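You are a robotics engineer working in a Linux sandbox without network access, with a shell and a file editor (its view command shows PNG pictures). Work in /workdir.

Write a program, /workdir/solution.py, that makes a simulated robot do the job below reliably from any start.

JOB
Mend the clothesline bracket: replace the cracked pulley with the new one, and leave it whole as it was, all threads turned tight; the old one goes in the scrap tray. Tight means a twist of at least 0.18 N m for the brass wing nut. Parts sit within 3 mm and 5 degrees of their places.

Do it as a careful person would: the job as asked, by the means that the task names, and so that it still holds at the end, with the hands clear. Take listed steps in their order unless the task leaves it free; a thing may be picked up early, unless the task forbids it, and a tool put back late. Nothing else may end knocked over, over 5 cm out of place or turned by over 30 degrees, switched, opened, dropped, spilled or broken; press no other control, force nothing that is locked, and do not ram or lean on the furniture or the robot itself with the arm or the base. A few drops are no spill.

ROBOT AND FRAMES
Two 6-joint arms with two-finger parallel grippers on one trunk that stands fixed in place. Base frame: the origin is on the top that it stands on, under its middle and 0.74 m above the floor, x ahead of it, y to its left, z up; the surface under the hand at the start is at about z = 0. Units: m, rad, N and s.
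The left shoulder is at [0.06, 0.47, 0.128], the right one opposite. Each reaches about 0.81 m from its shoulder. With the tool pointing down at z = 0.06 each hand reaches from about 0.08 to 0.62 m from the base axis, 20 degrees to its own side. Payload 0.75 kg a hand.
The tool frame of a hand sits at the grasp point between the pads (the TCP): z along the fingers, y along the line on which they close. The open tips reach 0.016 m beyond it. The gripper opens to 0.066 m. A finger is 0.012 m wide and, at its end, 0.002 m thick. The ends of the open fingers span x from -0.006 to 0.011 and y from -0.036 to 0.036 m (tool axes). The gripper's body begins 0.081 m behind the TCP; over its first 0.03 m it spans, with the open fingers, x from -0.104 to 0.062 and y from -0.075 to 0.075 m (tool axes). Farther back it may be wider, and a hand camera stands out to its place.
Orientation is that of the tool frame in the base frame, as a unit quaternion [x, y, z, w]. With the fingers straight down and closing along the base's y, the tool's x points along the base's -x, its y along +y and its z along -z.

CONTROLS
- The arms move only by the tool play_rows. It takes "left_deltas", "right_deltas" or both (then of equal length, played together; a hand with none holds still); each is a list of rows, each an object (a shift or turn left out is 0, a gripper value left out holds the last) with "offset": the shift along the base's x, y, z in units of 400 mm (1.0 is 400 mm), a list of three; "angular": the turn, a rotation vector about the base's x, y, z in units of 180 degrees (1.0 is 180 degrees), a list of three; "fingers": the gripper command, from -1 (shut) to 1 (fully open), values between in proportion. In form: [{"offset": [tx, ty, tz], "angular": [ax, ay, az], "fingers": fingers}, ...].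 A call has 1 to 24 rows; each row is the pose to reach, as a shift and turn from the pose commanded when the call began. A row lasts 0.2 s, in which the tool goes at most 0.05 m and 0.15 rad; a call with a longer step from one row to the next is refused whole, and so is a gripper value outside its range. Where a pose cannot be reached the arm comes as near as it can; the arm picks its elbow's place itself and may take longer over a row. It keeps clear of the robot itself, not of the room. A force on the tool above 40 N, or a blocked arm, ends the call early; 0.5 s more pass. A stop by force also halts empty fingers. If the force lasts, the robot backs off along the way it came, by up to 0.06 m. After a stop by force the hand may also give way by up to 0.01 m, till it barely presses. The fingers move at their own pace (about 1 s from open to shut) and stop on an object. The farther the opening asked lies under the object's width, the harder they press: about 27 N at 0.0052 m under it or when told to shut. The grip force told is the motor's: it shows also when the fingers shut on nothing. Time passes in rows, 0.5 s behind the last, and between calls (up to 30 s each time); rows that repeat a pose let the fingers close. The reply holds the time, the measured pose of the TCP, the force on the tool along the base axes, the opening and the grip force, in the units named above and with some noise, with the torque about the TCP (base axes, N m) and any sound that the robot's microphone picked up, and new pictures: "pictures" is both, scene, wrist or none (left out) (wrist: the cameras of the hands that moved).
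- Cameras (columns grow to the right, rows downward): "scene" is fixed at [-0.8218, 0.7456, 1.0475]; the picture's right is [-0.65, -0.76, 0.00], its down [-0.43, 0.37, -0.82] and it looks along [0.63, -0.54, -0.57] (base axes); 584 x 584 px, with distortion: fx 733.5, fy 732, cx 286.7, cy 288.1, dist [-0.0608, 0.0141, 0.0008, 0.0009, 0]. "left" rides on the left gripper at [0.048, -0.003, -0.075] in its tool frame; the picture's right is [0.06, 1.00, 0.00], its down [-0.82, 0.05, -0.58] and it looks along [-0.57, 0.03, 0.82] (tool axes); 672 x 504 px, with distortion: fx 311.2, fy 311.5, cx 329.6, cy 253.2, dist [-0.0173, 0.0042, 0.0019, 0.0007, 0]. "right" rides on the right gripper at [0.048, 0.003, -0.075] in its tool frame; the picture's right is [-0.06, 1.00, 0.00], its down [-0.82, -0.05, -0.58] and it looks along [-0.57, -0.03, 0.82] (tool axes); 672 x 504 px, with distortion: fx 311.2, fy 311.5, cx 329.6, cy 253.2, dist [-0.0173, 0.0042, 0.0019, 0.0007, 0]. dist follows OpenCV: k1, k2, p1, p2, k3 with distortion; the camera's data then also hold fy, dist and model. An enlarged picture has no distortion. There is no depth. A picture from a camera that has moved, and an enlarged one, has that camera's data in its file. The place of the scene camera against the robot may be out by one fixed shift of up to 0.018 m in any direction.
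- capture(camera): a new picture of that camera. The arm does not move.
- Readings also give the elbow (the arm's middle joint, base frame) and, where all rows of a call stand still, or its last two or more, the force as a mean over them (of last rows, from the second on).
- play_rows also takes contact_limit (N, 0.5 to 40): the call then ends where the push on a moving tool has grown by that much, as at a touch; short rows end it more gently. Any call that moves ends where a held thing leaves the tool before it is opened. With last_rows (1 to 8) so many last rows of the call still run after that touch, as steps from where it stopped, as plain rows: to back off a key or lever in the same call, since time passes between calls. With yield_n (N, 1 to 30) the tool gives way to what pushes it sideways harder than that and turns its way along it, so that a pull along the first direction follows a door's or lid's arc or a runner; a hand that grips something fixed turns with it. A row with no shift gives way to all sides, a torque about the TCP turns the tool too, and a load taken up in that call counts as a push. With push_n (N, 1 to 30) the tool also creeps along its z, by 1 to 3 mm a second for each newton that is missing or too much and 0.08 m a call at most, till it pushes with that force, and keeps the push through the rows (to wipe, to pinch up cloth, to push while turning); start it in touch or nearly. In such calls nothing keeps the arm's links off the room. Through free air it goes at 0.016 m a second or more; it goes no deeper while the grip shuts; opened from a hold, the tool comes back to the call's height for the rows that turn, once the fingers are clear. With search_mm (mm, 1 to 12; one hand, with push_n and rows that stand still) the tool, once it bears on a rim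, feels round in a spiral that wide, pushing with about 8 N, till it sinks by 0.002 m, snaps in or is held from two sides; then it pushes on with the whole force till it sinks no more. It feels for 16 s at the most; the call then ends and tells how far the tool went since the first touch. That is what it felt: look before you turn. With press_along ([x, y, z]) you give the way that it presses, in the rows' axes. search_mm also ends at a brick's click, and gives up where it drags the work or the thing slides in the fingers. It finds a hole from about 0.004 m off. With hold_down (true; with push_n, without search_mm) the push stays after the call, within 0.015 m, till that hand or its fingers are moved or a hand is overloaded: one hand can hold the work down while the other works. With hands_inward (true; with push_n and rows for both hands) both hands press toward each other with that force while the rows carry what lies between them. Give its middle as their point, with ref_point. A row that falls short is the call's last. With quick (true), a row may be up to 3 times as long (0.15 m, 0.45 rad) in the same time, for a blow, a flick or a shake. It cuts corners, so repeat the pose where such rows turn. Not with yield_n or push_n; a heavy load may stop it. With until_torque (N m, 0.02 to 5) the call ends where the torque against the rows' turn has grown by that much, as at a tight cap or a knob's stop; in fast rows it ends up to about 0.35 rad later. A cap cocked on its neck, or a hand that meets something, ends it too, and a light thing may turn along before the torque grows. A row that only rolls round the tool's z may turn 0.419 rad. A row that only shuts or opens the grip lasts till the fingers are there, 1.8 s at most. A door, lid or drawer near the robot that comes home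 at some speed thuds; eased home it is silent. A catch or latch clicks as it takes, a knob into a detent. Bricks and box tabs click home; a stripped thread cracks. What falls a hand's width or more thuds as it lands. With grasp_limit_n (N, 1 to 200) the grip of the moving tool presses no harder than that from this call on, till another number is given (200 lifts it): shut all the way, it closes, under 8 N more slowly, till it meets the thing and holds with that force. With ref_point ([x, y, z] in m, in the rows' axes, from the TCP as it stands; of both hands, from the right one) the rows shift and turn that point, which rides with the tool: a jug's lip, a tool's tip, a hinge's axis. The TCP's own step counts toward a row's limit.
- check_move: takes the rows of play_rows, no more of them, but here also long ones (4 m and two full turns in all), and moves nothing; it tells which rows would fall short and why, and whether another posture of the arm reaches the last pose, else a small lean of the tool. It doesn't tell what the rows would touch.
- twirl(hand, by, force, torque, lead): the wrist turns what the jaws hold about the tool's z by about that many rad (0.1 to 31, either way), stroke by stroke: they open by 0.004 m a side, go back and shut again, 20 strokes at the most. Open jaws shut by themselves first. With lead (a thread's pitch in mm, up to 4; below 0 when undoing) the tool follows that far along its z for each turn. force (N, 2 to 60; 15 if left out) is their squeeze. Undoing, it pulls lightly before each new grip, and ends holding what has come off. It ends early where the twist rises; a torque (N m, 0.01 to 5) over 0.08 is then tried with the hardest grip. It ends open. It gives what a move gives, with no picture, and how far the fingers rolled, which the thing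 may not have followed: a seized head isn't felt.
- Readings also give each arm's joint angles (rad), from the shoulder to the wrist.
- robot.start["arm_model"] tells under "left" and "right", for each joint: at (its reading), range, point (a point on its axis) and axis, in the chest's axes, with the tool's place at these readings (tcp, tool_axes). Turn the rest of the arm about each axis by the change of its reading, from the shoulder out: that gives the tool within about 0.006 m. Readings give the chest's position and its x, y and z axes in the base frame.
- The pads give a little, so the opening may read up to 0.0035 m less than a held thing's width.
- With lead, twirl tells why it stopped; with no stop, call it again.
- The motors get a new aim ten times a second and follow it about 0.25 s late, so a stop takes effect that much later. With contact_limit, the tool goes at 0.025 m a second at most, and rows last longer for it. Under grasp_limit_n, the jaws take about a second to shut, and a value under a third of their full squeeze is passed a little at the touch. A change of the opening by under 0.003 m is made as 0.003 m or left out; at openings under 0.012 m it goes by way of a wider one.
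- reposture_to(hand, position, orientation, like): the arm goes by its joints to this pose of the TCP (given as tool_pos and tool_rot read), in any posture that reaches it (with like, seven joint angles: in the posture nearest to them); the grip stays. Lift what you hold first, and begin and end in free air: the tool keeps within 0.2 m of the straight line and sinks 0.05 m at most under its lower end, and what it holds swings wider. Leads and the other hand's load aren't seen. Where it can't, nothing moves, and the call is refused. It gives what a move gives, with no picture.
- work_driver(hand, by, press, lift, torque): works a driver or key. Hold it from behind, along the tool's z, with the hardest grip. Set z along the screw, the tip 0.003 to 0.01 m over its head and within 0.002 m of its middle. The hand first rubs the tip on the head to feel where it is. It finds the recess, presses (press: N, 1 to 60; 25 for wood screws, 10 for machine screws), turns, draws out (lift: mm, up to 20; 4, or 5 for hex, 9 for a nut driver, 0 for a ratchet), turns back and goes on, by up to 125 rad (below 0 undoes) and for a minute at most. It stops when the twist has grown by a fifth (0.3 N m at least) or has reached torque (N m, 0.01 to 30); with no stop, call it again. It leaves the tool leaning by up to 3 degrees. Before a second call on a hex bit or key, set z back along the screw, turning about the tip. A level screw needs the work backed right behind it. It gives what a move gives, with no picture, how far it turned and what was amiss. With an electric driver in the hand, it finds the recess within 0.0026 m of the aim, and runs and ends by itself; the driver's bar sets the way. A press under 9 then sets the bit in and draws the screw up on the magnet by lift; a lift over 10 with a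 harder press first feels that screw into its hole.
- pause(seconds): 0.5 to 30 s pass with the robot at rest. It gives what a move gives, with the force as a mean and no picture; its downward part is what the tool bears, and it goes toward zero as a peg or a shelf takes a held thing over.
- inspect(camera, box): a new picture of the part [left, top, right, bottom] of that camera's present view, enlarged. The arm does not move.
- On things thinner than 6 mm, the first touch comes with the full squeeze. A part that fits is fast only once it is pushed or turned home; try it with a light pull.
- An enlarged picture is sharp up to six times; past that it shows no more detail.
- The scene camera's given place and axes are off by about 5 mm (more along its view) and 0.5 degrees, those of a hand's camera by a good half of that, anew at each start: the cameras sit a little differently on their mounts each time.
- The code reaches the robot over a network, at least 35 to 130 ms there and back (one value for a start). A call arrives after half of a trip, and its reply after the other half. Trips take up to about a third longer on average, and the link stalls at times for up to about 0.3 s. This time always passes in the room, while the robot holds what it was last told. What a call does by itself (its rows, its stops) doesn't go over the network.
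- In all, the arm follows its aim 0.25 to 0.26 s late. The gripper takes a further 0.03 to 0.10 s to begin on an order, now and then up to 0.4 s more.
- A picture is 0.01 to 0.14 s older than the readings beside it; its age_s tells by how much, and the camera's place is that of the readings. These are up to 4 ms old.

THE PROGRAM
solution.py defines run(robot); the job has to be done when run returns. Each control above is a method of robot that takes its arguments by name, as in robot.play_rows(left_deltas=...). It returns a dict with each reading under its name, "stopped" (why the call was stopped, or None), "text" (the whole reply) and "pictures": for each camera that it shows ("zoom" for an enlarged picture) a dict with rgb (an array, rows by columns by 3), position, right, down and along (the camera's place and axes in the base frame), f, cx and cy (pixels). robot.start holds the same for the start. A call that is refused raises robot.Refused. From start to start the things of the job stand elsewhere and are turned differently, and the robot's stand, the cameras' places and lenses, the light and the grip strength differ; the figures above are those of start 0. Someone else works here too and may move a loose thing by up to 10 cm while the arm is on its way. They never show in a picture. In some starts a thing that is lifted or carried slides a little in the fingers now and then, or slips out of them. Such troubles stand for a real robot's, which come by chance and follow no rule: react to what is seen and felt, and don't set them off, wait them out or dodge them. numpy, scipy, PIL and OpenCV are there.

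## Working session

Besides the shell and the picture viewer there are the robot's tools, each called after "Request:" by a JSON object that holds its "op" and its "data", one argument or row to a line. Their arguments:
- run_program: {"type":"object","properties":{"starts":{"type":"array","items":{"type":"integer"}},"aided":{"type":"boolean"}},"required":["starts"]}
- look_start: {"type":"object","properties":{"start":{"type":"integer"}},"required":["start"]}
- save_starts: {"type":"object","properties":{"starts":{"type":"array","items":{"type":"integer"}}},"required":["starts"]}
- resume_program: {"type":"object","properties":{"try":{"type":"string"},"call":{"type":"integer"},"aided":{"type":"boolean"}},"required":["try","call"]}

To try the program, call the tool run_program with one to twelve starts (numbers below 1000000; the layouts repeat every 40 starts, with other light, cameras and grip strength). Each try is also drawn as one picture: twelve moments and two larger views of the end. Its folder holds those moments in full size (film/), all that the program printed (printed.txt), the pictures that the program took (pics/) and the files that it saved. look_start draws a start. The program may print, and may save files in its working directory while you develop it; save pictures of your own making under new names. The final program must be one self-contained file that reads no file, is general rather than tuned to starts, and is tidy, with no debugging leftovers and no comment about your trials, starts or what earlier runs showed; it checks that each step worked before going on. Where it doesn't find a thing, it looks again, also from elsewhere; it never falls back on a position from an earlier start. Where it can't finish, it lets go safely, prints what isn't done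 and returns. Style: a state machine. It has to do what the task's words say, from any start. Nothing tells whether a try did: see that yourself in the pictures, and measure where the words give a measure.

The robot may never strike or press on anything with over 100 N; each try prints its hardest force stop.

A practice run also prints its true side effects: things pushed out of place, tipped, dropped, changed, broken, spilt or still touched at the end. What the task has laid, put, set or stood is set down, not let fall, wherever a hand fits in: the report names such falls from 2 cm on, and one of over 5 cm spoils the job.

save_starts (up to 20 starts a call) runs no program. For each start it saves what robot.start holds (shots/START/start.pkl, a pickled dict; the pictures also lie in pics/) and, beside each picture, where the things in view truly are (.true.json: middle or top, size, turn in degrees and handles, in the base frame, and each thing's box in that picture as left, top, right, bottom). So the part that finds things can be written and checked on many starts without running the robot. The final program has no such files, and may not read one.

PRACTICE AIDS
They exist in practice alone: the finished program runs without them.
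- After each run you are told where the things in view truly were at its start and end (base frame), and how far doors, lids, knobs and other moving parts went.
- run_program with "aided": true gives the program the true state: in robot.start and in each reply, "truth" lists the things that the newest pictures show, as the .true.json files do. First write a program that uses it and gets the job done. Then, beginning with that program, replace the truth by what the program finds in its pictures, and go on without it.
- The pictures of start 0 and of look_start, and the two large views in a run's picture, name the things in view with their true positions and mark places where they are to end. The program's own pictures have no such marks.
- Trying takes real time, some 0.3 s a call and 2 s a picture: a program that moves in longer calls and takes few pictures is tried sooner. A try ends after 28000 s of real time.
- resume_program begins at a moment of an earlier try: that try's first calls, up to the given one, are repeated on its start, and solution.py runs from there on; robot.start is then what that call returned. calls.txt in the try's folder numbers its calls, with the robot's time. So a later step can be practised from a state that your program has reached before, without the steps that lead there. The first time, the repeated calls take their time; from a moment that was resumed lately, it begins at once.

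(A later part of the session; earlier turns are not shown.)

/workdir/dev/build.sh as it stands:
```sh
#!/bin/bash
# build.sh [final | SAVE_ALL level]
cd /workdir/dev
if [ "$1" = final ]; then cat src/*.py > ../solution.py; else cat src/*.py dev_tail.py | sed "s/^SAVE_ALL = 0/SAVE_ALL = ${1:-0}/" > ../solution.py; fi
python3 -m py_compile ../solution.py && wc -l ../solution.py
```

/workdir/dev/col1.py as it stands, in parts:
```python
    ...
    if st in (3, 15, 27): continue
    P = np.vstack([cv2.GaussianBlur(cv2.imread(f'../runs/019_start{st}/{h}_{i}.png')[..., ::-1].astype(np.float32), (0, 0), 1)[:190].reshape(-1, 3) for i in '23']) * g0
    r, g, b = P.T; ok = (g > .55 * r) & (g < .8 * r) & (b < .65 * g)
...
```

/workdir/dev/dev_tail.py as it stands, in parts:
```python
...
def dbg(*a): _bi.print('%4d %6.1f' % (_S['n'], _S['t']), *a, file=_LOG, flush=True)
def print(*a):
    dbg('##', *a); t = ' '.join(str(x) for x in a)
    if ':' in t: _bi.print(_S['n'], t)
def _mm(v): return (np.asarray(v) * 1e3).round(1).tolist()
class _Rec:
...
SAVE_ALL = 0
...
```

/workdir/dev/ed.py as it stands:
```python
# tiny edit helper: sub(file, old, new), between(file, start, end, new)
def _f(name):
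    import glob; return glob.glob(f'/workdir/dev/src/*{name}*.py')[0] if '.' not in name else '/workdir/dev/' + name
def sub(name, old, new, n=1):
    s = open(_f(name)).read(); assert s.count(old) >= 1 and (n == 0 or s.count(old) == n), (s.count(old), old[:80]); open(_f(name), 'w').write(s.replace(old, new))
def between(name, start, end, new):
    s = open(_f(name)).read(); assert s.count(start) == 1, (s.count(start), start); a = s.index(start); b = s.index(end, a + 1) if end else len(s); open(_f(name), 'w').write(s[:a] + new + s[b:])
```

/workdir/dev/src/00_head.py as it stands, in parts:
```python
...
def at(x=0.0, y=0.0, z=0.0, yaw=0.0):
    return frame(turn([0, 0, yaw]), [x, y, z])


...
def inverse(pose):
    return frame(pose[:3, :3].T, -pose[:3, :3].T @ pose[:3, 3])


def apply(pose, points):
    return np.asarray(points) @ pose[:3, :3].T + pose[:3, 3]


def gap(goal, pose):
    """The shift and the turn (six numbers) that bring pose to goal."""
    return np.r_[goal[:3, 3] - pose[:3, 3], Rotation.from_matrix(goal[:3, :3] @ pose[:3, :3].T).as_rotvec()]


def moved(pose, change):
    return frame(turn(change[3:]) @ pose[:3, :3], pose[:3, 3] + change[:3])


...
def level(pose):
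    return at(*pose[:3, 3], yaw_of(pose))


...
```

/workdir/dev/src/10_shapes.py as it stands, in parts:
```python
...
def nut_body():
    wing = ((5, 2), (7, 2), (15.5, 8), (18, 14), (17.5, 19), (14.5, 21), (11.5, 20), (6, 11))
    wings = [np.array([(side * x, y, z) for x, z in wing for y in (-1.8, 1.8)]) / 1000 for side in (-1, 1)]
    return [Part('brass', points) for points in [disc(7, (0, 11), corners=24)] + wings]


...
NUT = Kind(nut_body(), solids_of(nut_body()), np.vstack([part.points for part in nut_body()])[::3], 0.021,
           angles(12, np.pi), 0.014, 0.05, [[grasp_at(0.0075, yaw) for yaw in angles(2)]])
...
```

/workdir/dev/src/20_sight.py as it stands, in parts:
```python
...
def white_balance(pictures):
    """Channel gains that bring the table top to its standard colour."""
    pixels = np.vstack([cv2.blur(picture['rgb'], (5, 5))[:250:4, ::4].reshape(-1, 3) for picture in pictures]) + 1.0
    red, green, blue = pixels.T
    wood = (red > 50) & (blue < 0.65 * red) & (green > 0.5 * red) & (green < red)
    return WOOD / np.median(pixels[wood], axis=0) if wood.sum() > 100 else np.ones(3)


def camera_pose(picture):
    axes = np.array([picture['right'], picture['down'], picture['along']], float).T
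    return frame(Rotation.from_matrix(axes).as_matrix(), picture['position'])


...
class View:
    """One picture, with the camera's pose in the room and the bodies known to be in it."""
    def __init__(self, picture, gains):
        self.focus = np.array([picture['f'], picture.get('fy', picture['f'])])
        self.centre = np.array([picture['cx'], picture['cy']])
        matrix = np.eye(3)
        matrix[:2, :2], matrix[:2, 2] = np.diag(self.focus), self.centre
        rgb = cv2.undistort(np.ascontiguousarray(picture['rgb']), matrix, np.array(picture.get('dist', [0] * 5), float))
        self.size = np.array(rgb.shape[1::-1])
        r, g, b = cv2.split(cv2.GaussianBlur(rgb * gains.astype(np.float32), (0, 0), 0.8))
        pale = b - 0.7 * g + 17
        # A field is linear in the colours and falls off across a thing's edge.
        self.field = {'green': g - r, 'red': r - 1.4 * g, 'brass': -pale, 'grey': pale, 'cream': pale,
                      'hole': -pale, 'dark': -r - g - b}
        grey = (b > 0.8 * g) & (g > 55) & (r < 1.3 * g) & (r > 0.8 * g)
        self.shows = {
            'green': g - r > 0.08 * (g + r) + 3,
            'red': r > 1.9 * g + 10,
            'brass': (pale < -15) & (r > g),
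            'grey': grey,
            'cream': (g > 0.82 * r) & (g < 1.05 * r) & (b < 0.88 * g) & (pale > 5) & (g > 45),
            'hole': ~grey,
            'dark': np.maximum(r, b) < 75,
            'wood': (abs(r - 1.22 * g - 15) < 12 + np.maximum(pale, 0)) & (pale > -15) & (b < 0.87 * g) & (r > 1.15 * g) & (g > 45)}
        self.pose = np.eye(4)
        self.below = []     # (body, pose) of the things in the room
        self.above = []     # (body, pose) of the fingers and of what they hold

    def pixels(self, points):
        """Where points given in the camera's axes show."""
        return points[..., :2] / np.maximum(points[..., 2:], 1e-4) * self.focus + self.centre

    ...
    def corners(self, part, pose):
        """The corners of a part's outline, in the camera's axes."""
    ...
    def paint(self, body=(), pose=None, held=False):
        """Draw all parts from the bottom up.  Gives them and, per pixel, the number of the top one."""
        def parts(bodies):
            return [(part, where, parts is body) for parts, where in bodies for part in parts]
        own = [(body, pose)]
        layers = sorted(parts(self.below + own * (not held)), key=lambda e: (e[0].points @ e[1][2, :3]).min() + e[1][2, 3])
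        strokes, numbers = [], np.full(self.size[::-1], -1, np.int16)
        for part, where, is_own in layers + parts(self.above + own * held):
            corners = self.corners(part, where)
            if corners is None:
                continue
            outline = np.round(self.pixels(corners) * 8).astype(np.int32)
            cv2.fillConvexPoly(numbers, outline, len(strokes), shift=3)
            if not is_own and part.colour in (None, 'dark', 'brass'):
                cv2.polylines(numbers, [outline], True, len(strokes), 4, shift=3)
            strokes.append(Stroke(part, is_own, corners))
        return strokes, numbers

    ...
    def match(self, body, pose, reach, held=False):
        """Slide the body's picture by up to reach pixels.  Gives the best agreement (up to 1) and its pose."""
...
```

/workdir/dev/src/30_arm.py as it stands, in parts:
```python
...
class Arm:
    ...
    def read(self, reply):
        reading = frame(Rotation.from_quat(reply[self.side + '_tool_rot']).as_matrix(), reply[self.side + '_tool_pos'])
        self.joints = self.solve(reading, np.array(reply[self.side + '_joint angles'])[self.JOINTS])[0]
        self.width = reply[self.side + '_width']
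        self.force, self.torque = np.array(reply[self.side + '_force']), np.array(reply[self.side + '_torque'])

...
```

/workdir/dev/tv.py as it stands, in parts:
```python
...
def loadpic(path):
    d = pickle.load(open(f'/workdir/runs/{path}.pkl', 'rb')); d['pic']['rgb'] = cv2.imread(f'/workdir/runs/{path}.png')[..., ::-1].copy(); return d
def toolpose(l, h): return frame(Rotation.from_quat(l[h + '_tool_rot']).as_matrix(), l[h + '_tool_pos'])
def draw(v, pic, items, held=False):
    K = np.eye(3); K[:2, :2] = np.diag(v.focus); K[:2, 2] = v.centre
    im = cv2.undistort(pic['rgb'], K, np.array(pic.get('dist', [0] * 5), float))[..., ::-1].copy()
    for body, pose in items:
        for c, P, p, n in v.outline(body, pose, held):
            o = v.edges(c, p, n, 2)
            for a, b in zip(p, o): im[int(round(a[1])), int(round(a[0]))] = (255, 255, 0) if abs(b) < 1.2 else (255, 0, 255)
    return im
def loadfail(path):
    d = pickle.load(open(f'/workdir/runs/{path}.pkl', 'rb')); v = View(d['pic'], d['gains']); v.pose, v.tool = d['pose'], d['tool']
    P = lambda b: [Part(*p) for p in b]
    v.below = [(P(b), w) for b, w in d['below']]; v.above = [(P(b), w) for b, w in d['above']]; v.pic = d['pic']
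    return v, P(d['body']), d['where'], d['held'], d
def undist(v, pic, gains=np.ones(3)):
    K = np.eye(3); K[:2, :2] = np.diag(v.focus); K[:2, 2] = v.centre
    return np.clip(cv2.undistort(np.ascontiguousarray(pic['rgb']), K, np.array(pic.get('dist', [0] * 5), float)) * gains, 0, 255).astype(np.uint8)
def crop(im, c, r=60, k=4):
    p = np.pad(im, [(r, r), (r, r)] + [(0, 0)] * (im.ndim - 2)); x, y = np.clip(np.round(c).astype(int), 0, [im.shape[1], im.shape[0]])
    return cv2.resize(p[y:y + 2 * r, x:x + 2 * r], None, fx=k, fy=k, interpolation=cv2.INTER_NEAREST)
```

View /workdir/pics/v.png

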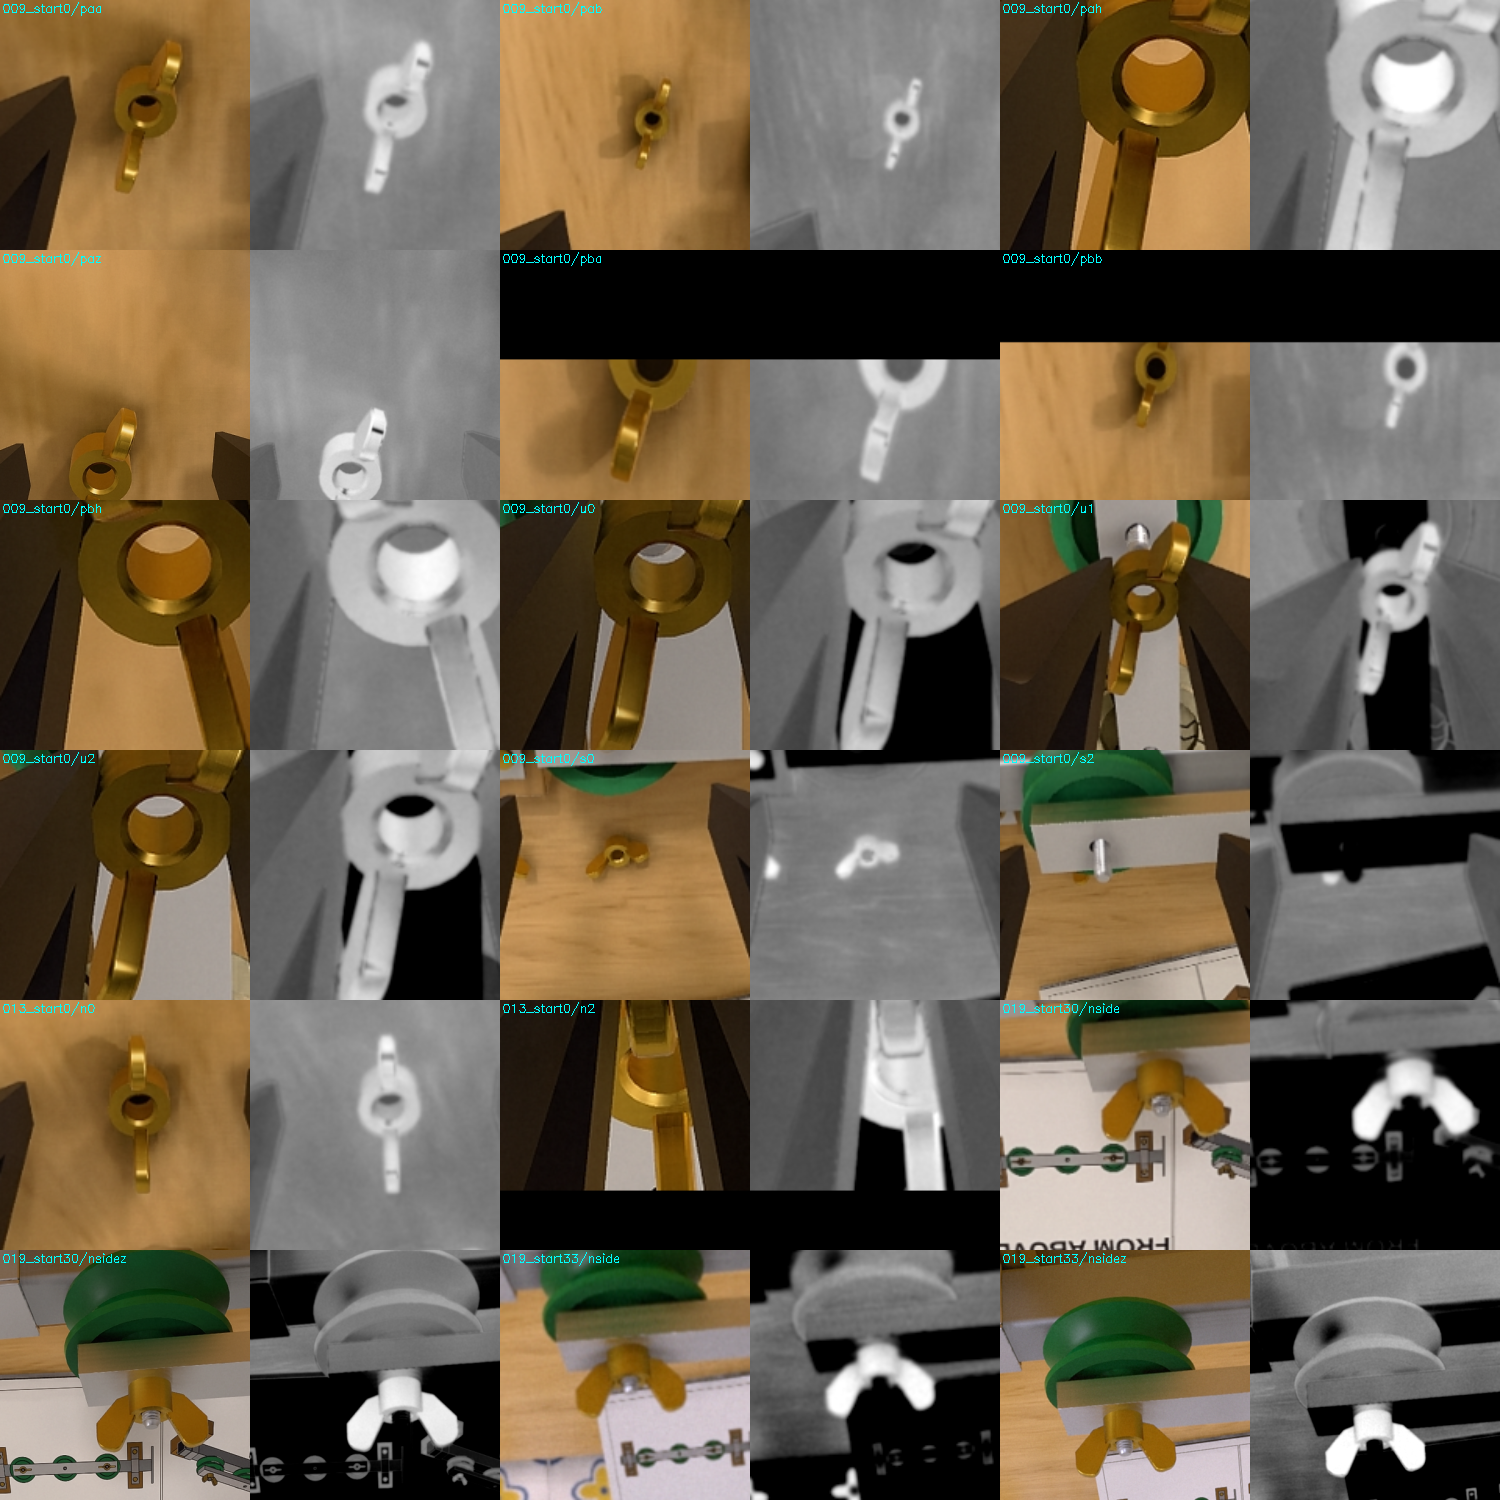

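```bash
cd /workdir/dev; python3 - <<'EOF'
from ed import *
sub('sight', """        self.shows = {
""", """        # Brass mirrors what it stands on, so on steel it is only yellower than its surroundings.
        yellower = cv2.morphologyEx(pale, cv2.MORPH_BLACKHAT, np.ones((51, 51)))
        self.shows = {
""")
sub('sight', "'brass': (pale < -15) & (r > g),", "'brass': ((pale < -14) | (pale < 15) & (yellower > 32)) & (r > 1.1 * g),")
EOF
cat > t5.py <<'EOF'
exec(open('tv.py').read())
tiles = []
names = ['019_start30/nsidez', '019_start33/nsidez', '009_start0/paz', '009_start0/pbz', '009_start0/paa', '013_start0/n0']
for n in names:
    d = loadpic(n); pic = d['pic']; g = np.array([1.0112, 1.0227, 1.]) if 'start0' in n else white_balance([loadpic(n.split('/')[0] + '/right_%d' % k)['pic'] for k in range(4)])
    v = View(pic, g); v.pose = camera_pose(pic); im = undist(v, pic, g)[..., ::-1].copy()
    nuts = [t for t in d['truth'] or [] if t['name'] == 'brass wing nut']
    t = min(nuts, key=lambda t: np.linalg.norm(t['centre'] - v.pose[:3, 3])); pose = at(*t['centre'][:2], t['foot_top_z'][0], np.radians(t['yaw']))
    s, pose = v.match(NUT.body, pose, 200 if n.endswith('z') else 80)
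    fit = v.fit(NUT.body, lambda x: moved(pose, x), np.diag([.01, .01, .01, .05, .05, .1])); p2 = moved(pose, fit.values)
    print(n, s, fit.support, fit.edges, fit.values)
    c = v.pixels(apply(inverse(v.pose) @ p2, [0, 0, 0.01])); r = 125 if n.endswith('z') else 62; k = 500 // (2 * r)
    a = crop(im, c, r, k).copy(); a = cv2.resize(a, (500, 500)); k = 250 / r
    for part in NUT.body:
        q = (v.pixels(v.corners(part, p2)) - (np.round(c) - r) + 0.5) * k - 0.5
        cv2.polylines(a, [np.round(q * 8).astype(np.int32)], True, (255, 255, 0), 1, cv2.LINE_AA, 3)
    tiles.append(a)
cv2.imwrite('../pics/v.png', np.vstack([np.hstack(tiles[i:i + 3]) for i in range(0, len(tiles), 3)]))
EOF
python3 t5.py
```

```text
019_start30/nsidez 0.6299095153808594 0.4962962962962963 67 [ 0.0047  0.0003 -0.002  -0.0603  0.0856 -0.1641]
019_start33/nsidez 0.6915372610092163 0.5042016806722689 60 [-0.0019 -0.0002  0.0001 -0.019   0.0572 -0.0031]
009_start0/paz 0.7160327434539795 0.848 106 [-0.0004  0.0011 -0.0019  0.0138  0.0518 -0.0003]
009_start0/pbz 0.14344027638435364 0.7096774193548387 22 [-0.0029 -0.0057 -0.0087  0.0016  0.0035 -0.0281]
009_start0/paa 0.7977067232131958 0.9405940594059405 95 [-0.0007  0.0021 -0.0026  0.0051  0.0538  0.0007]
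013_start0/n0 0.7693952322006226 0.9696969696969697 96 [-0.0001  0.0015 -0.0025  0.0179  0.0328 -0.0054]
```

View /workdir/pics/v.png

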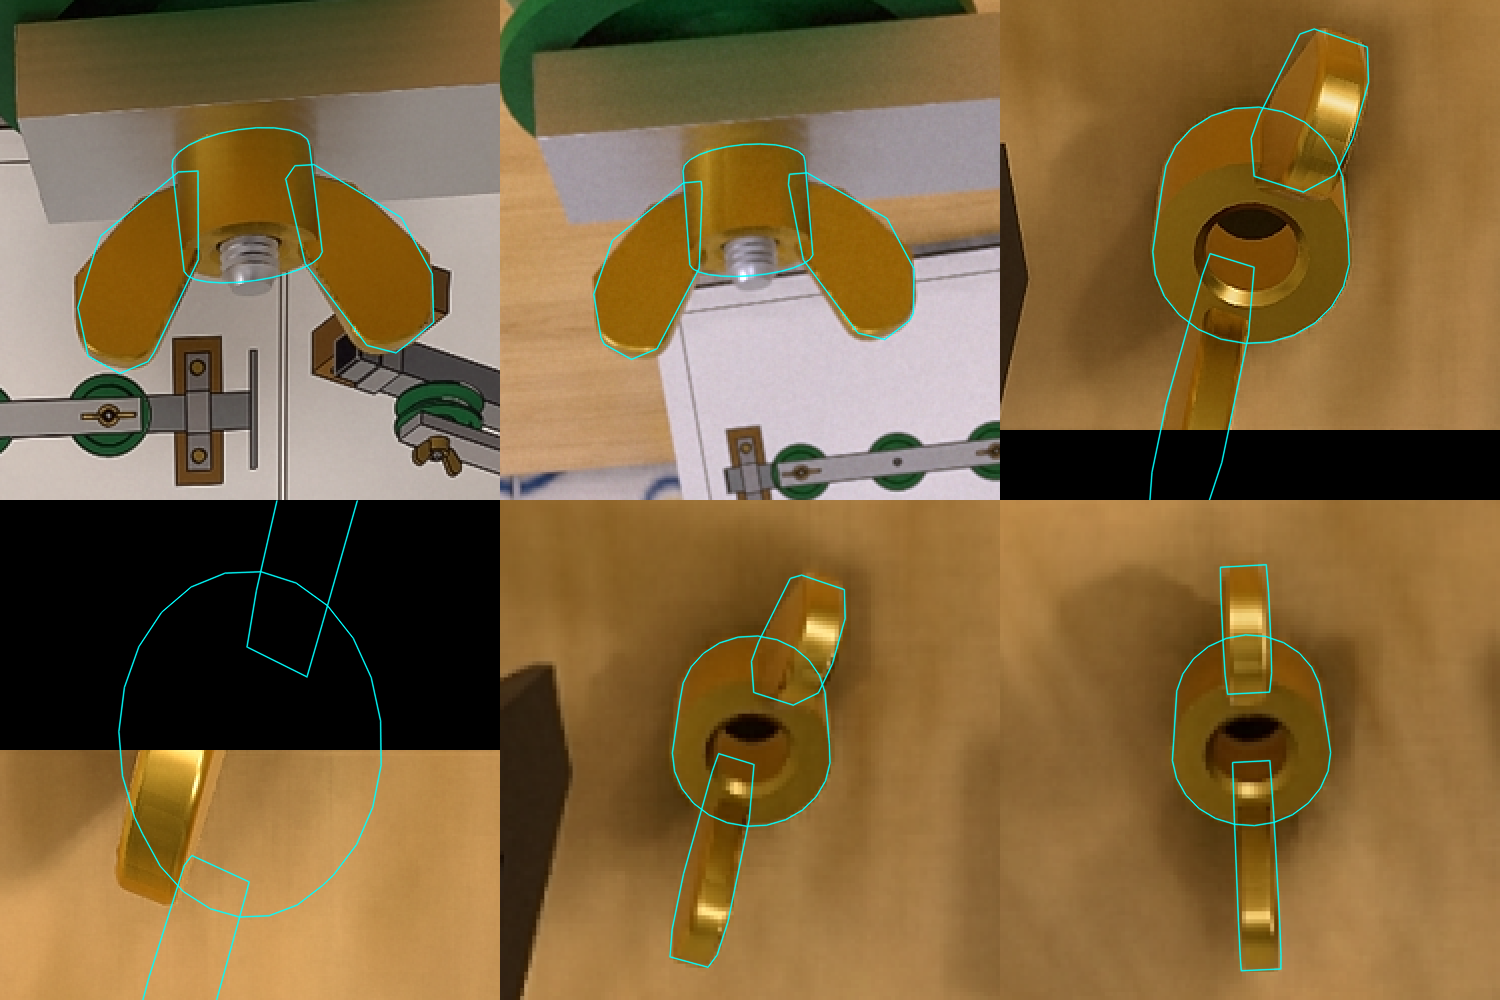

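```bash
cd /workdir/dev; python3 - <<'EOF'
from ed import *
sub('shapes', "((5, 2), (7, 2), (15.5, 8), (18, 14), (17.5, 19), (14.5, 21), (11.5, 20), (6, 11))", "((5, 2.5), (7, 2.5), (15, 7.3), (18, 12.8), (17.6, 19), (15.5, 21), (12.5, 21), (5.5, 10.5))")
sub('shapes', "(-1.8, 1.8)", "(-1.6, 1.6)")
EOF
python3 t5.py; cat > t6.py <<'EOF'
exec(open('tv.py').read())
tiles = []
for f in sys.argv[1:]:
    n = f.replace('/workdir/runs/', '').replace('../runs/', '')[:-4]
    v, body, pose, held, d = loadfail(n)
    s, p = v.match(body, level(pose), 40)
    fit = v.fit(body, lambda x: moved(p, x), np.diag((0.01, 0.01, 0.004, 0.02, 0.02, 0.3))); p2 = moved(p, fit.values)
    print(n, '%.2f %.2f %d' % (s, fit.support, fit.edges), gap(p2, pose))
    c = v.pixels(apply(inverse(v.pose) @ p2, [0, 0, 0.01]))
    col = [q.colour for q in body if q.colour][0]
    tiles.append(np.hstack([crop(draw(v, v.pic, [(body, p2)]), c, 62, 2), crop(np.dstack([v.shows[col] * np.uint8(255)] * 3), c, 62, 2)]))
while len(tiles) % 3: tiles.append(tiles[0] * 0)
cv2.imwrite('../pics/v.png', np.vstack([np.hstack(tiles[i:i + 3]) for i in range(0, len(tiles), 3)]))
EOF
python3 t6.py $(ls ../runs/020_start0/*follow_FAIL.pkl | head -6)
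```

```text
019_start30/nsidez 0.6378061771392822 0.4782608695652174 66 [ 0.0056  0.0004 -0.0025 -0.0602  0.0919 -0.1772]
019_start33/nsidez 0.6794145107269287 0.5609756097560976 69 [-0.0012 -0.0002 -0.0002 -0.0229  0.0492  0.0185]
009_start0/paz 0.7308710813522339 0.904 113 [-0.0003  0.0014 -0.0024  0.0044  0.0439 -0.0041]
009_start0/pbz 0.1464192122220993 0.29213483146067415 26 [ 0.     -0.0001  0.0069 -0.0069 -0.0025  0.0133]
009_start0/paa 0.8149075508117676 0.9696969696969697 96 [-0.0006  0.0015 -0.0029 -0.0048  0.0446 -0.0034]
013_start0/n0 0.7821417450904846 0.9405940594059405 95 [-0.0001  0.0015 -0.0026  0.0029  0.0412 -0.0048]
020_start0/v0040_follow_FAIL 0.73 0.77 48 [ 0.0005  0.0003 -0.0002 -0.0002 -0.0101  0.008 ]
020_start0/v0046_follow_FAIL 0.68 0.00 0 [ 0.0013  0.0003 -0.0025 -0.0053 -0.0126  0.0033]
020_start0/v0050_follow_FAIL 0.71 0.00 0 [ 0.0009  0.0009 -0.0035  0.026   0.0038  0.0068]
020_start0/v0054_follow_FAIL 0.00 0.00 0 [-0.0115 -0.0137  0.      0.      0.      0.    ]
020_start0/v0062_follow_FAIL 0.35 0.30 19 [-0.0007 -0.0201 -0.0011 -0.0042  0.0035  0.2902]
020_start0/v0068_follow_FAIL 0.31 0.00 0 [ 0.0005  0.0003 -0.0037 -0.0049 -0.0213 -0.0059]
```

View /workdir/pics/v.png

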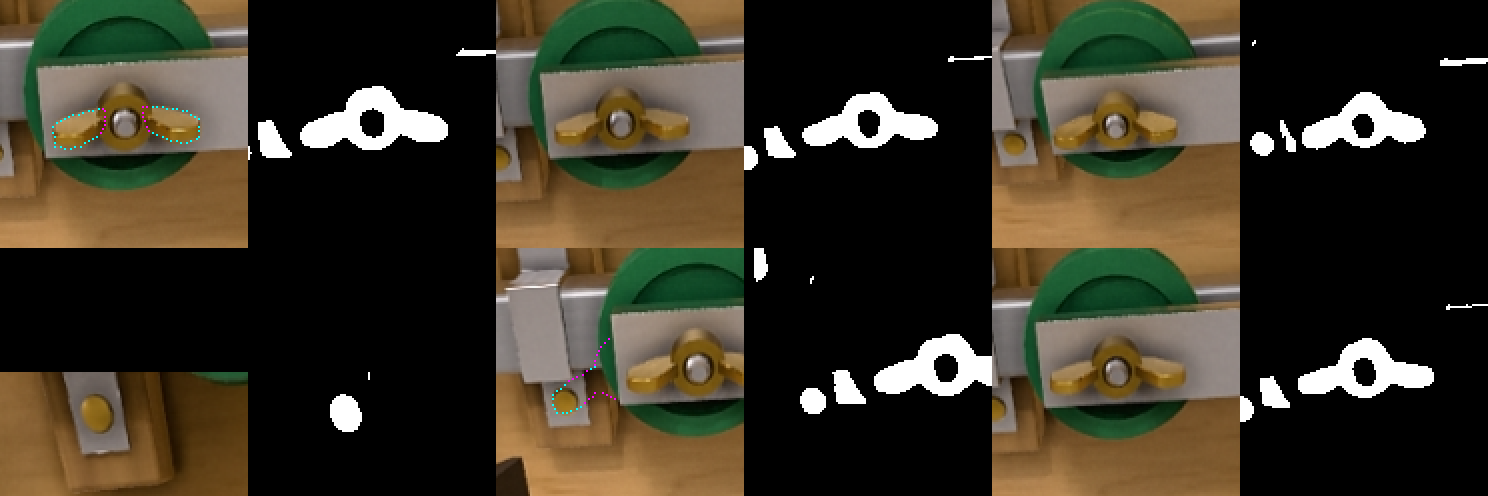

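```bash
cd /workdir/dev; python3 - <<'EOF'
from ed import *
sub('sight', """        own = [(body, pose)]
        layers = sorted(parts(self.below + own * (not held)), key=lambda e: (e[0].points @ e[1][2, :3]).min() + e[1][2, 3])
""", """
        def height(layer):
            heights = apply(layer[1], layer[0].points)[:, 2]
            return min(heights.mean(), heights.min() + 0.006)
        own = [(body, pose)]
        layers = sorted(parts(self.below + own * (not held)), key=height)
""")
sub('dev_tail.py', """def print(*a):
    dbg('##', *a); t = ' '.join(str(x) for x in a)
    if ':' in t: _bi.print(_S['n'], t)
""", """class _Stop(Exception): pass
def print(*a):
    dbg('##', *a); t = ' '.join(str(x) for x in a)
    if ':' in t:
        _bi.print(_S['n'], t); _S['tr'] = _S.get('tr', 0) + 1
        if _S['tr'] == MAX_TROUBLES: raise _Stop()
MAX_TROUBLES = 5
""")
sub('build.sh', 'sed "s/^SAVE_ALL = 0/SAVE_ALL = ${1:-0}/"', 'sed "s/^SAVE_ALL = 0/SAVE_ALL = ${1:-0}/; s/^MAX_TROUBLES = 5/MAX_TROUBLES = ${2:-5}/"')
EOF
python3 t6.py $(ls ../runs/020_start0/*follow_FAIL.pkl | head -9); ./build.sh 1 4
```

```text
020_start0/v0040_follow_FAIL 0.73 0.89 77 [ 0.0003  0.0002 -0.0006 -0.0075  0.0087 -0.0016]
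020_start0/v0046_follow_FAIL 0.68 0.86 66 [ 0.0005  0.0002 -0.0007 -0.0114  0.0042 -0.0037]
020_start0/v0050_follow_FAIL 0.71 1.00 61 [ 0.0001  0.0005 -0.0017  0.0031  0.0044  0.0068]
020_start0/v0054_follow_FAIL 0.00 0.00 0 [-0.0115 -0.0137  0.      0.      0.      0.    ]
020_start0/v0062_follow_FAIL 0.72 0.87 71 [-0.0016  0.0002  0.001  -0.0123  0.0083 -0.0055]
020_start0/v0068_follow_FAIL 0.71 0.79 61 [-0.0012  0.0002  0.0002 -0.0092  0.0037 -0.0111]
020_start0/v0072_follow_FAIL 0.73 0.86 61 [-0.0018 -0.      0.0001 -0.0039  0.0103 -0.0001]
020_start0/v0076_follow_FAIL 0.00 0.00 0 [-0.0116 -0.0139  0.     -0.0035  0.0019  0.    ]
020_start0/v0084_follow_FAIL 0.73 0.85 70 [-0.0013  0.0001  0.0003 -0.0112  0.0064 -0.0088]
1563 ../solution.py
```

Request:
{"op": "run_program", "data": {
  "starts": [0],
  "aided": true
}}

```text
start 0: the program ran to its end; ended at 450 s after 247 calls; force stops 0; side effects: none; picture: runs/021_start0/film.png
truly, at the start (base frame, m): pulley middle [0.195, -0.015, 0.068], turned -90.0 degrees; pulley middle [0.234, -0.332, 0.009], turned -114.0 degrees; pulley middle [0.195, -0.195, 0.068], turned -90.0 degrees; keeper bar middle [0.195, -0.105, 0.083], turned -90.0 degrees; brass wing nut middle [0.195, -0.015, 0.099], turned -90.0 degrees; brass wing nut middle [0.195, -0.195, 0.099], turned -90.0 degrees; cracked pulley middle [0.195, -0.105, 0.068], turned -90.0 degrees; scrap tray top [0.23, 0.195, 0.004], turned -86.0 degrees; leaflet middle [0.492, -0.034, 0.133], turned -73.0 degrees; scrap tray middle [0.23, 0.195, 0.014], turned -86.0 degrees
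truly, at the end (base frame, m): pulley middle [0.195, -0.015, 0.068], turned -90.0 degrees; pulley middle [0.234, -0.332, 0.009], turned -114.0 degrees; pulley middle [0.195, -0.195, 0.068], turned -90.0 degrees; keeper bar middle [0.195, -0.105, 0.083], turned -90.0 degrees; brass wing nut middle [0.195, -0.015, 0.099], turned 51.0 degrees; brass wing nut middle [0.293, -0.157, 0.011], turned 133.0 degrees; cracked pulley middle [0.195, -0.105, 0.068], turned -90.0 degrees; scrap tray top [0.23, 0.195, 0.004], turned -86.0 degrees; scrap tray middle [0.23, 0.195, 0.014], turned -86.0 degrees; leaflet middle [0.492, -0.034, 0.133], turned -73.0 degrees
206 unscrew: the wing nut is not where it was
217 unscrew: the wing nut is not where it was
232 unscrew: the wing nut is not where it was
247 unscrew: the wing nut is not where it was
n.py", line 1296, in refind
    raise Trouble(f'the {thing.name} is not where it was')
<run_path>.Trouble: the wing nut is not where it was

During handling of the above exception, another exception occurred:

Traceback (most recent call last):
  File "solution.py", line 1559, in run
    try: job.run()
         ~~~~~~~^^
  File "solution.py", line 1025, in run
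    print(f'{state.__name__}: {trouble}')
    ~~~~~^^^^^^^^^^^^^^^^^^^^^^^^^^^^^^^^
  File "solution.py", line 1473, in print
    if _S['tr'] == MAX_TROUBLES: raise _Stop()
                                 ^^^^^^^^^^^^^
<run_path>._Stop

calls 247 time 450.2
```

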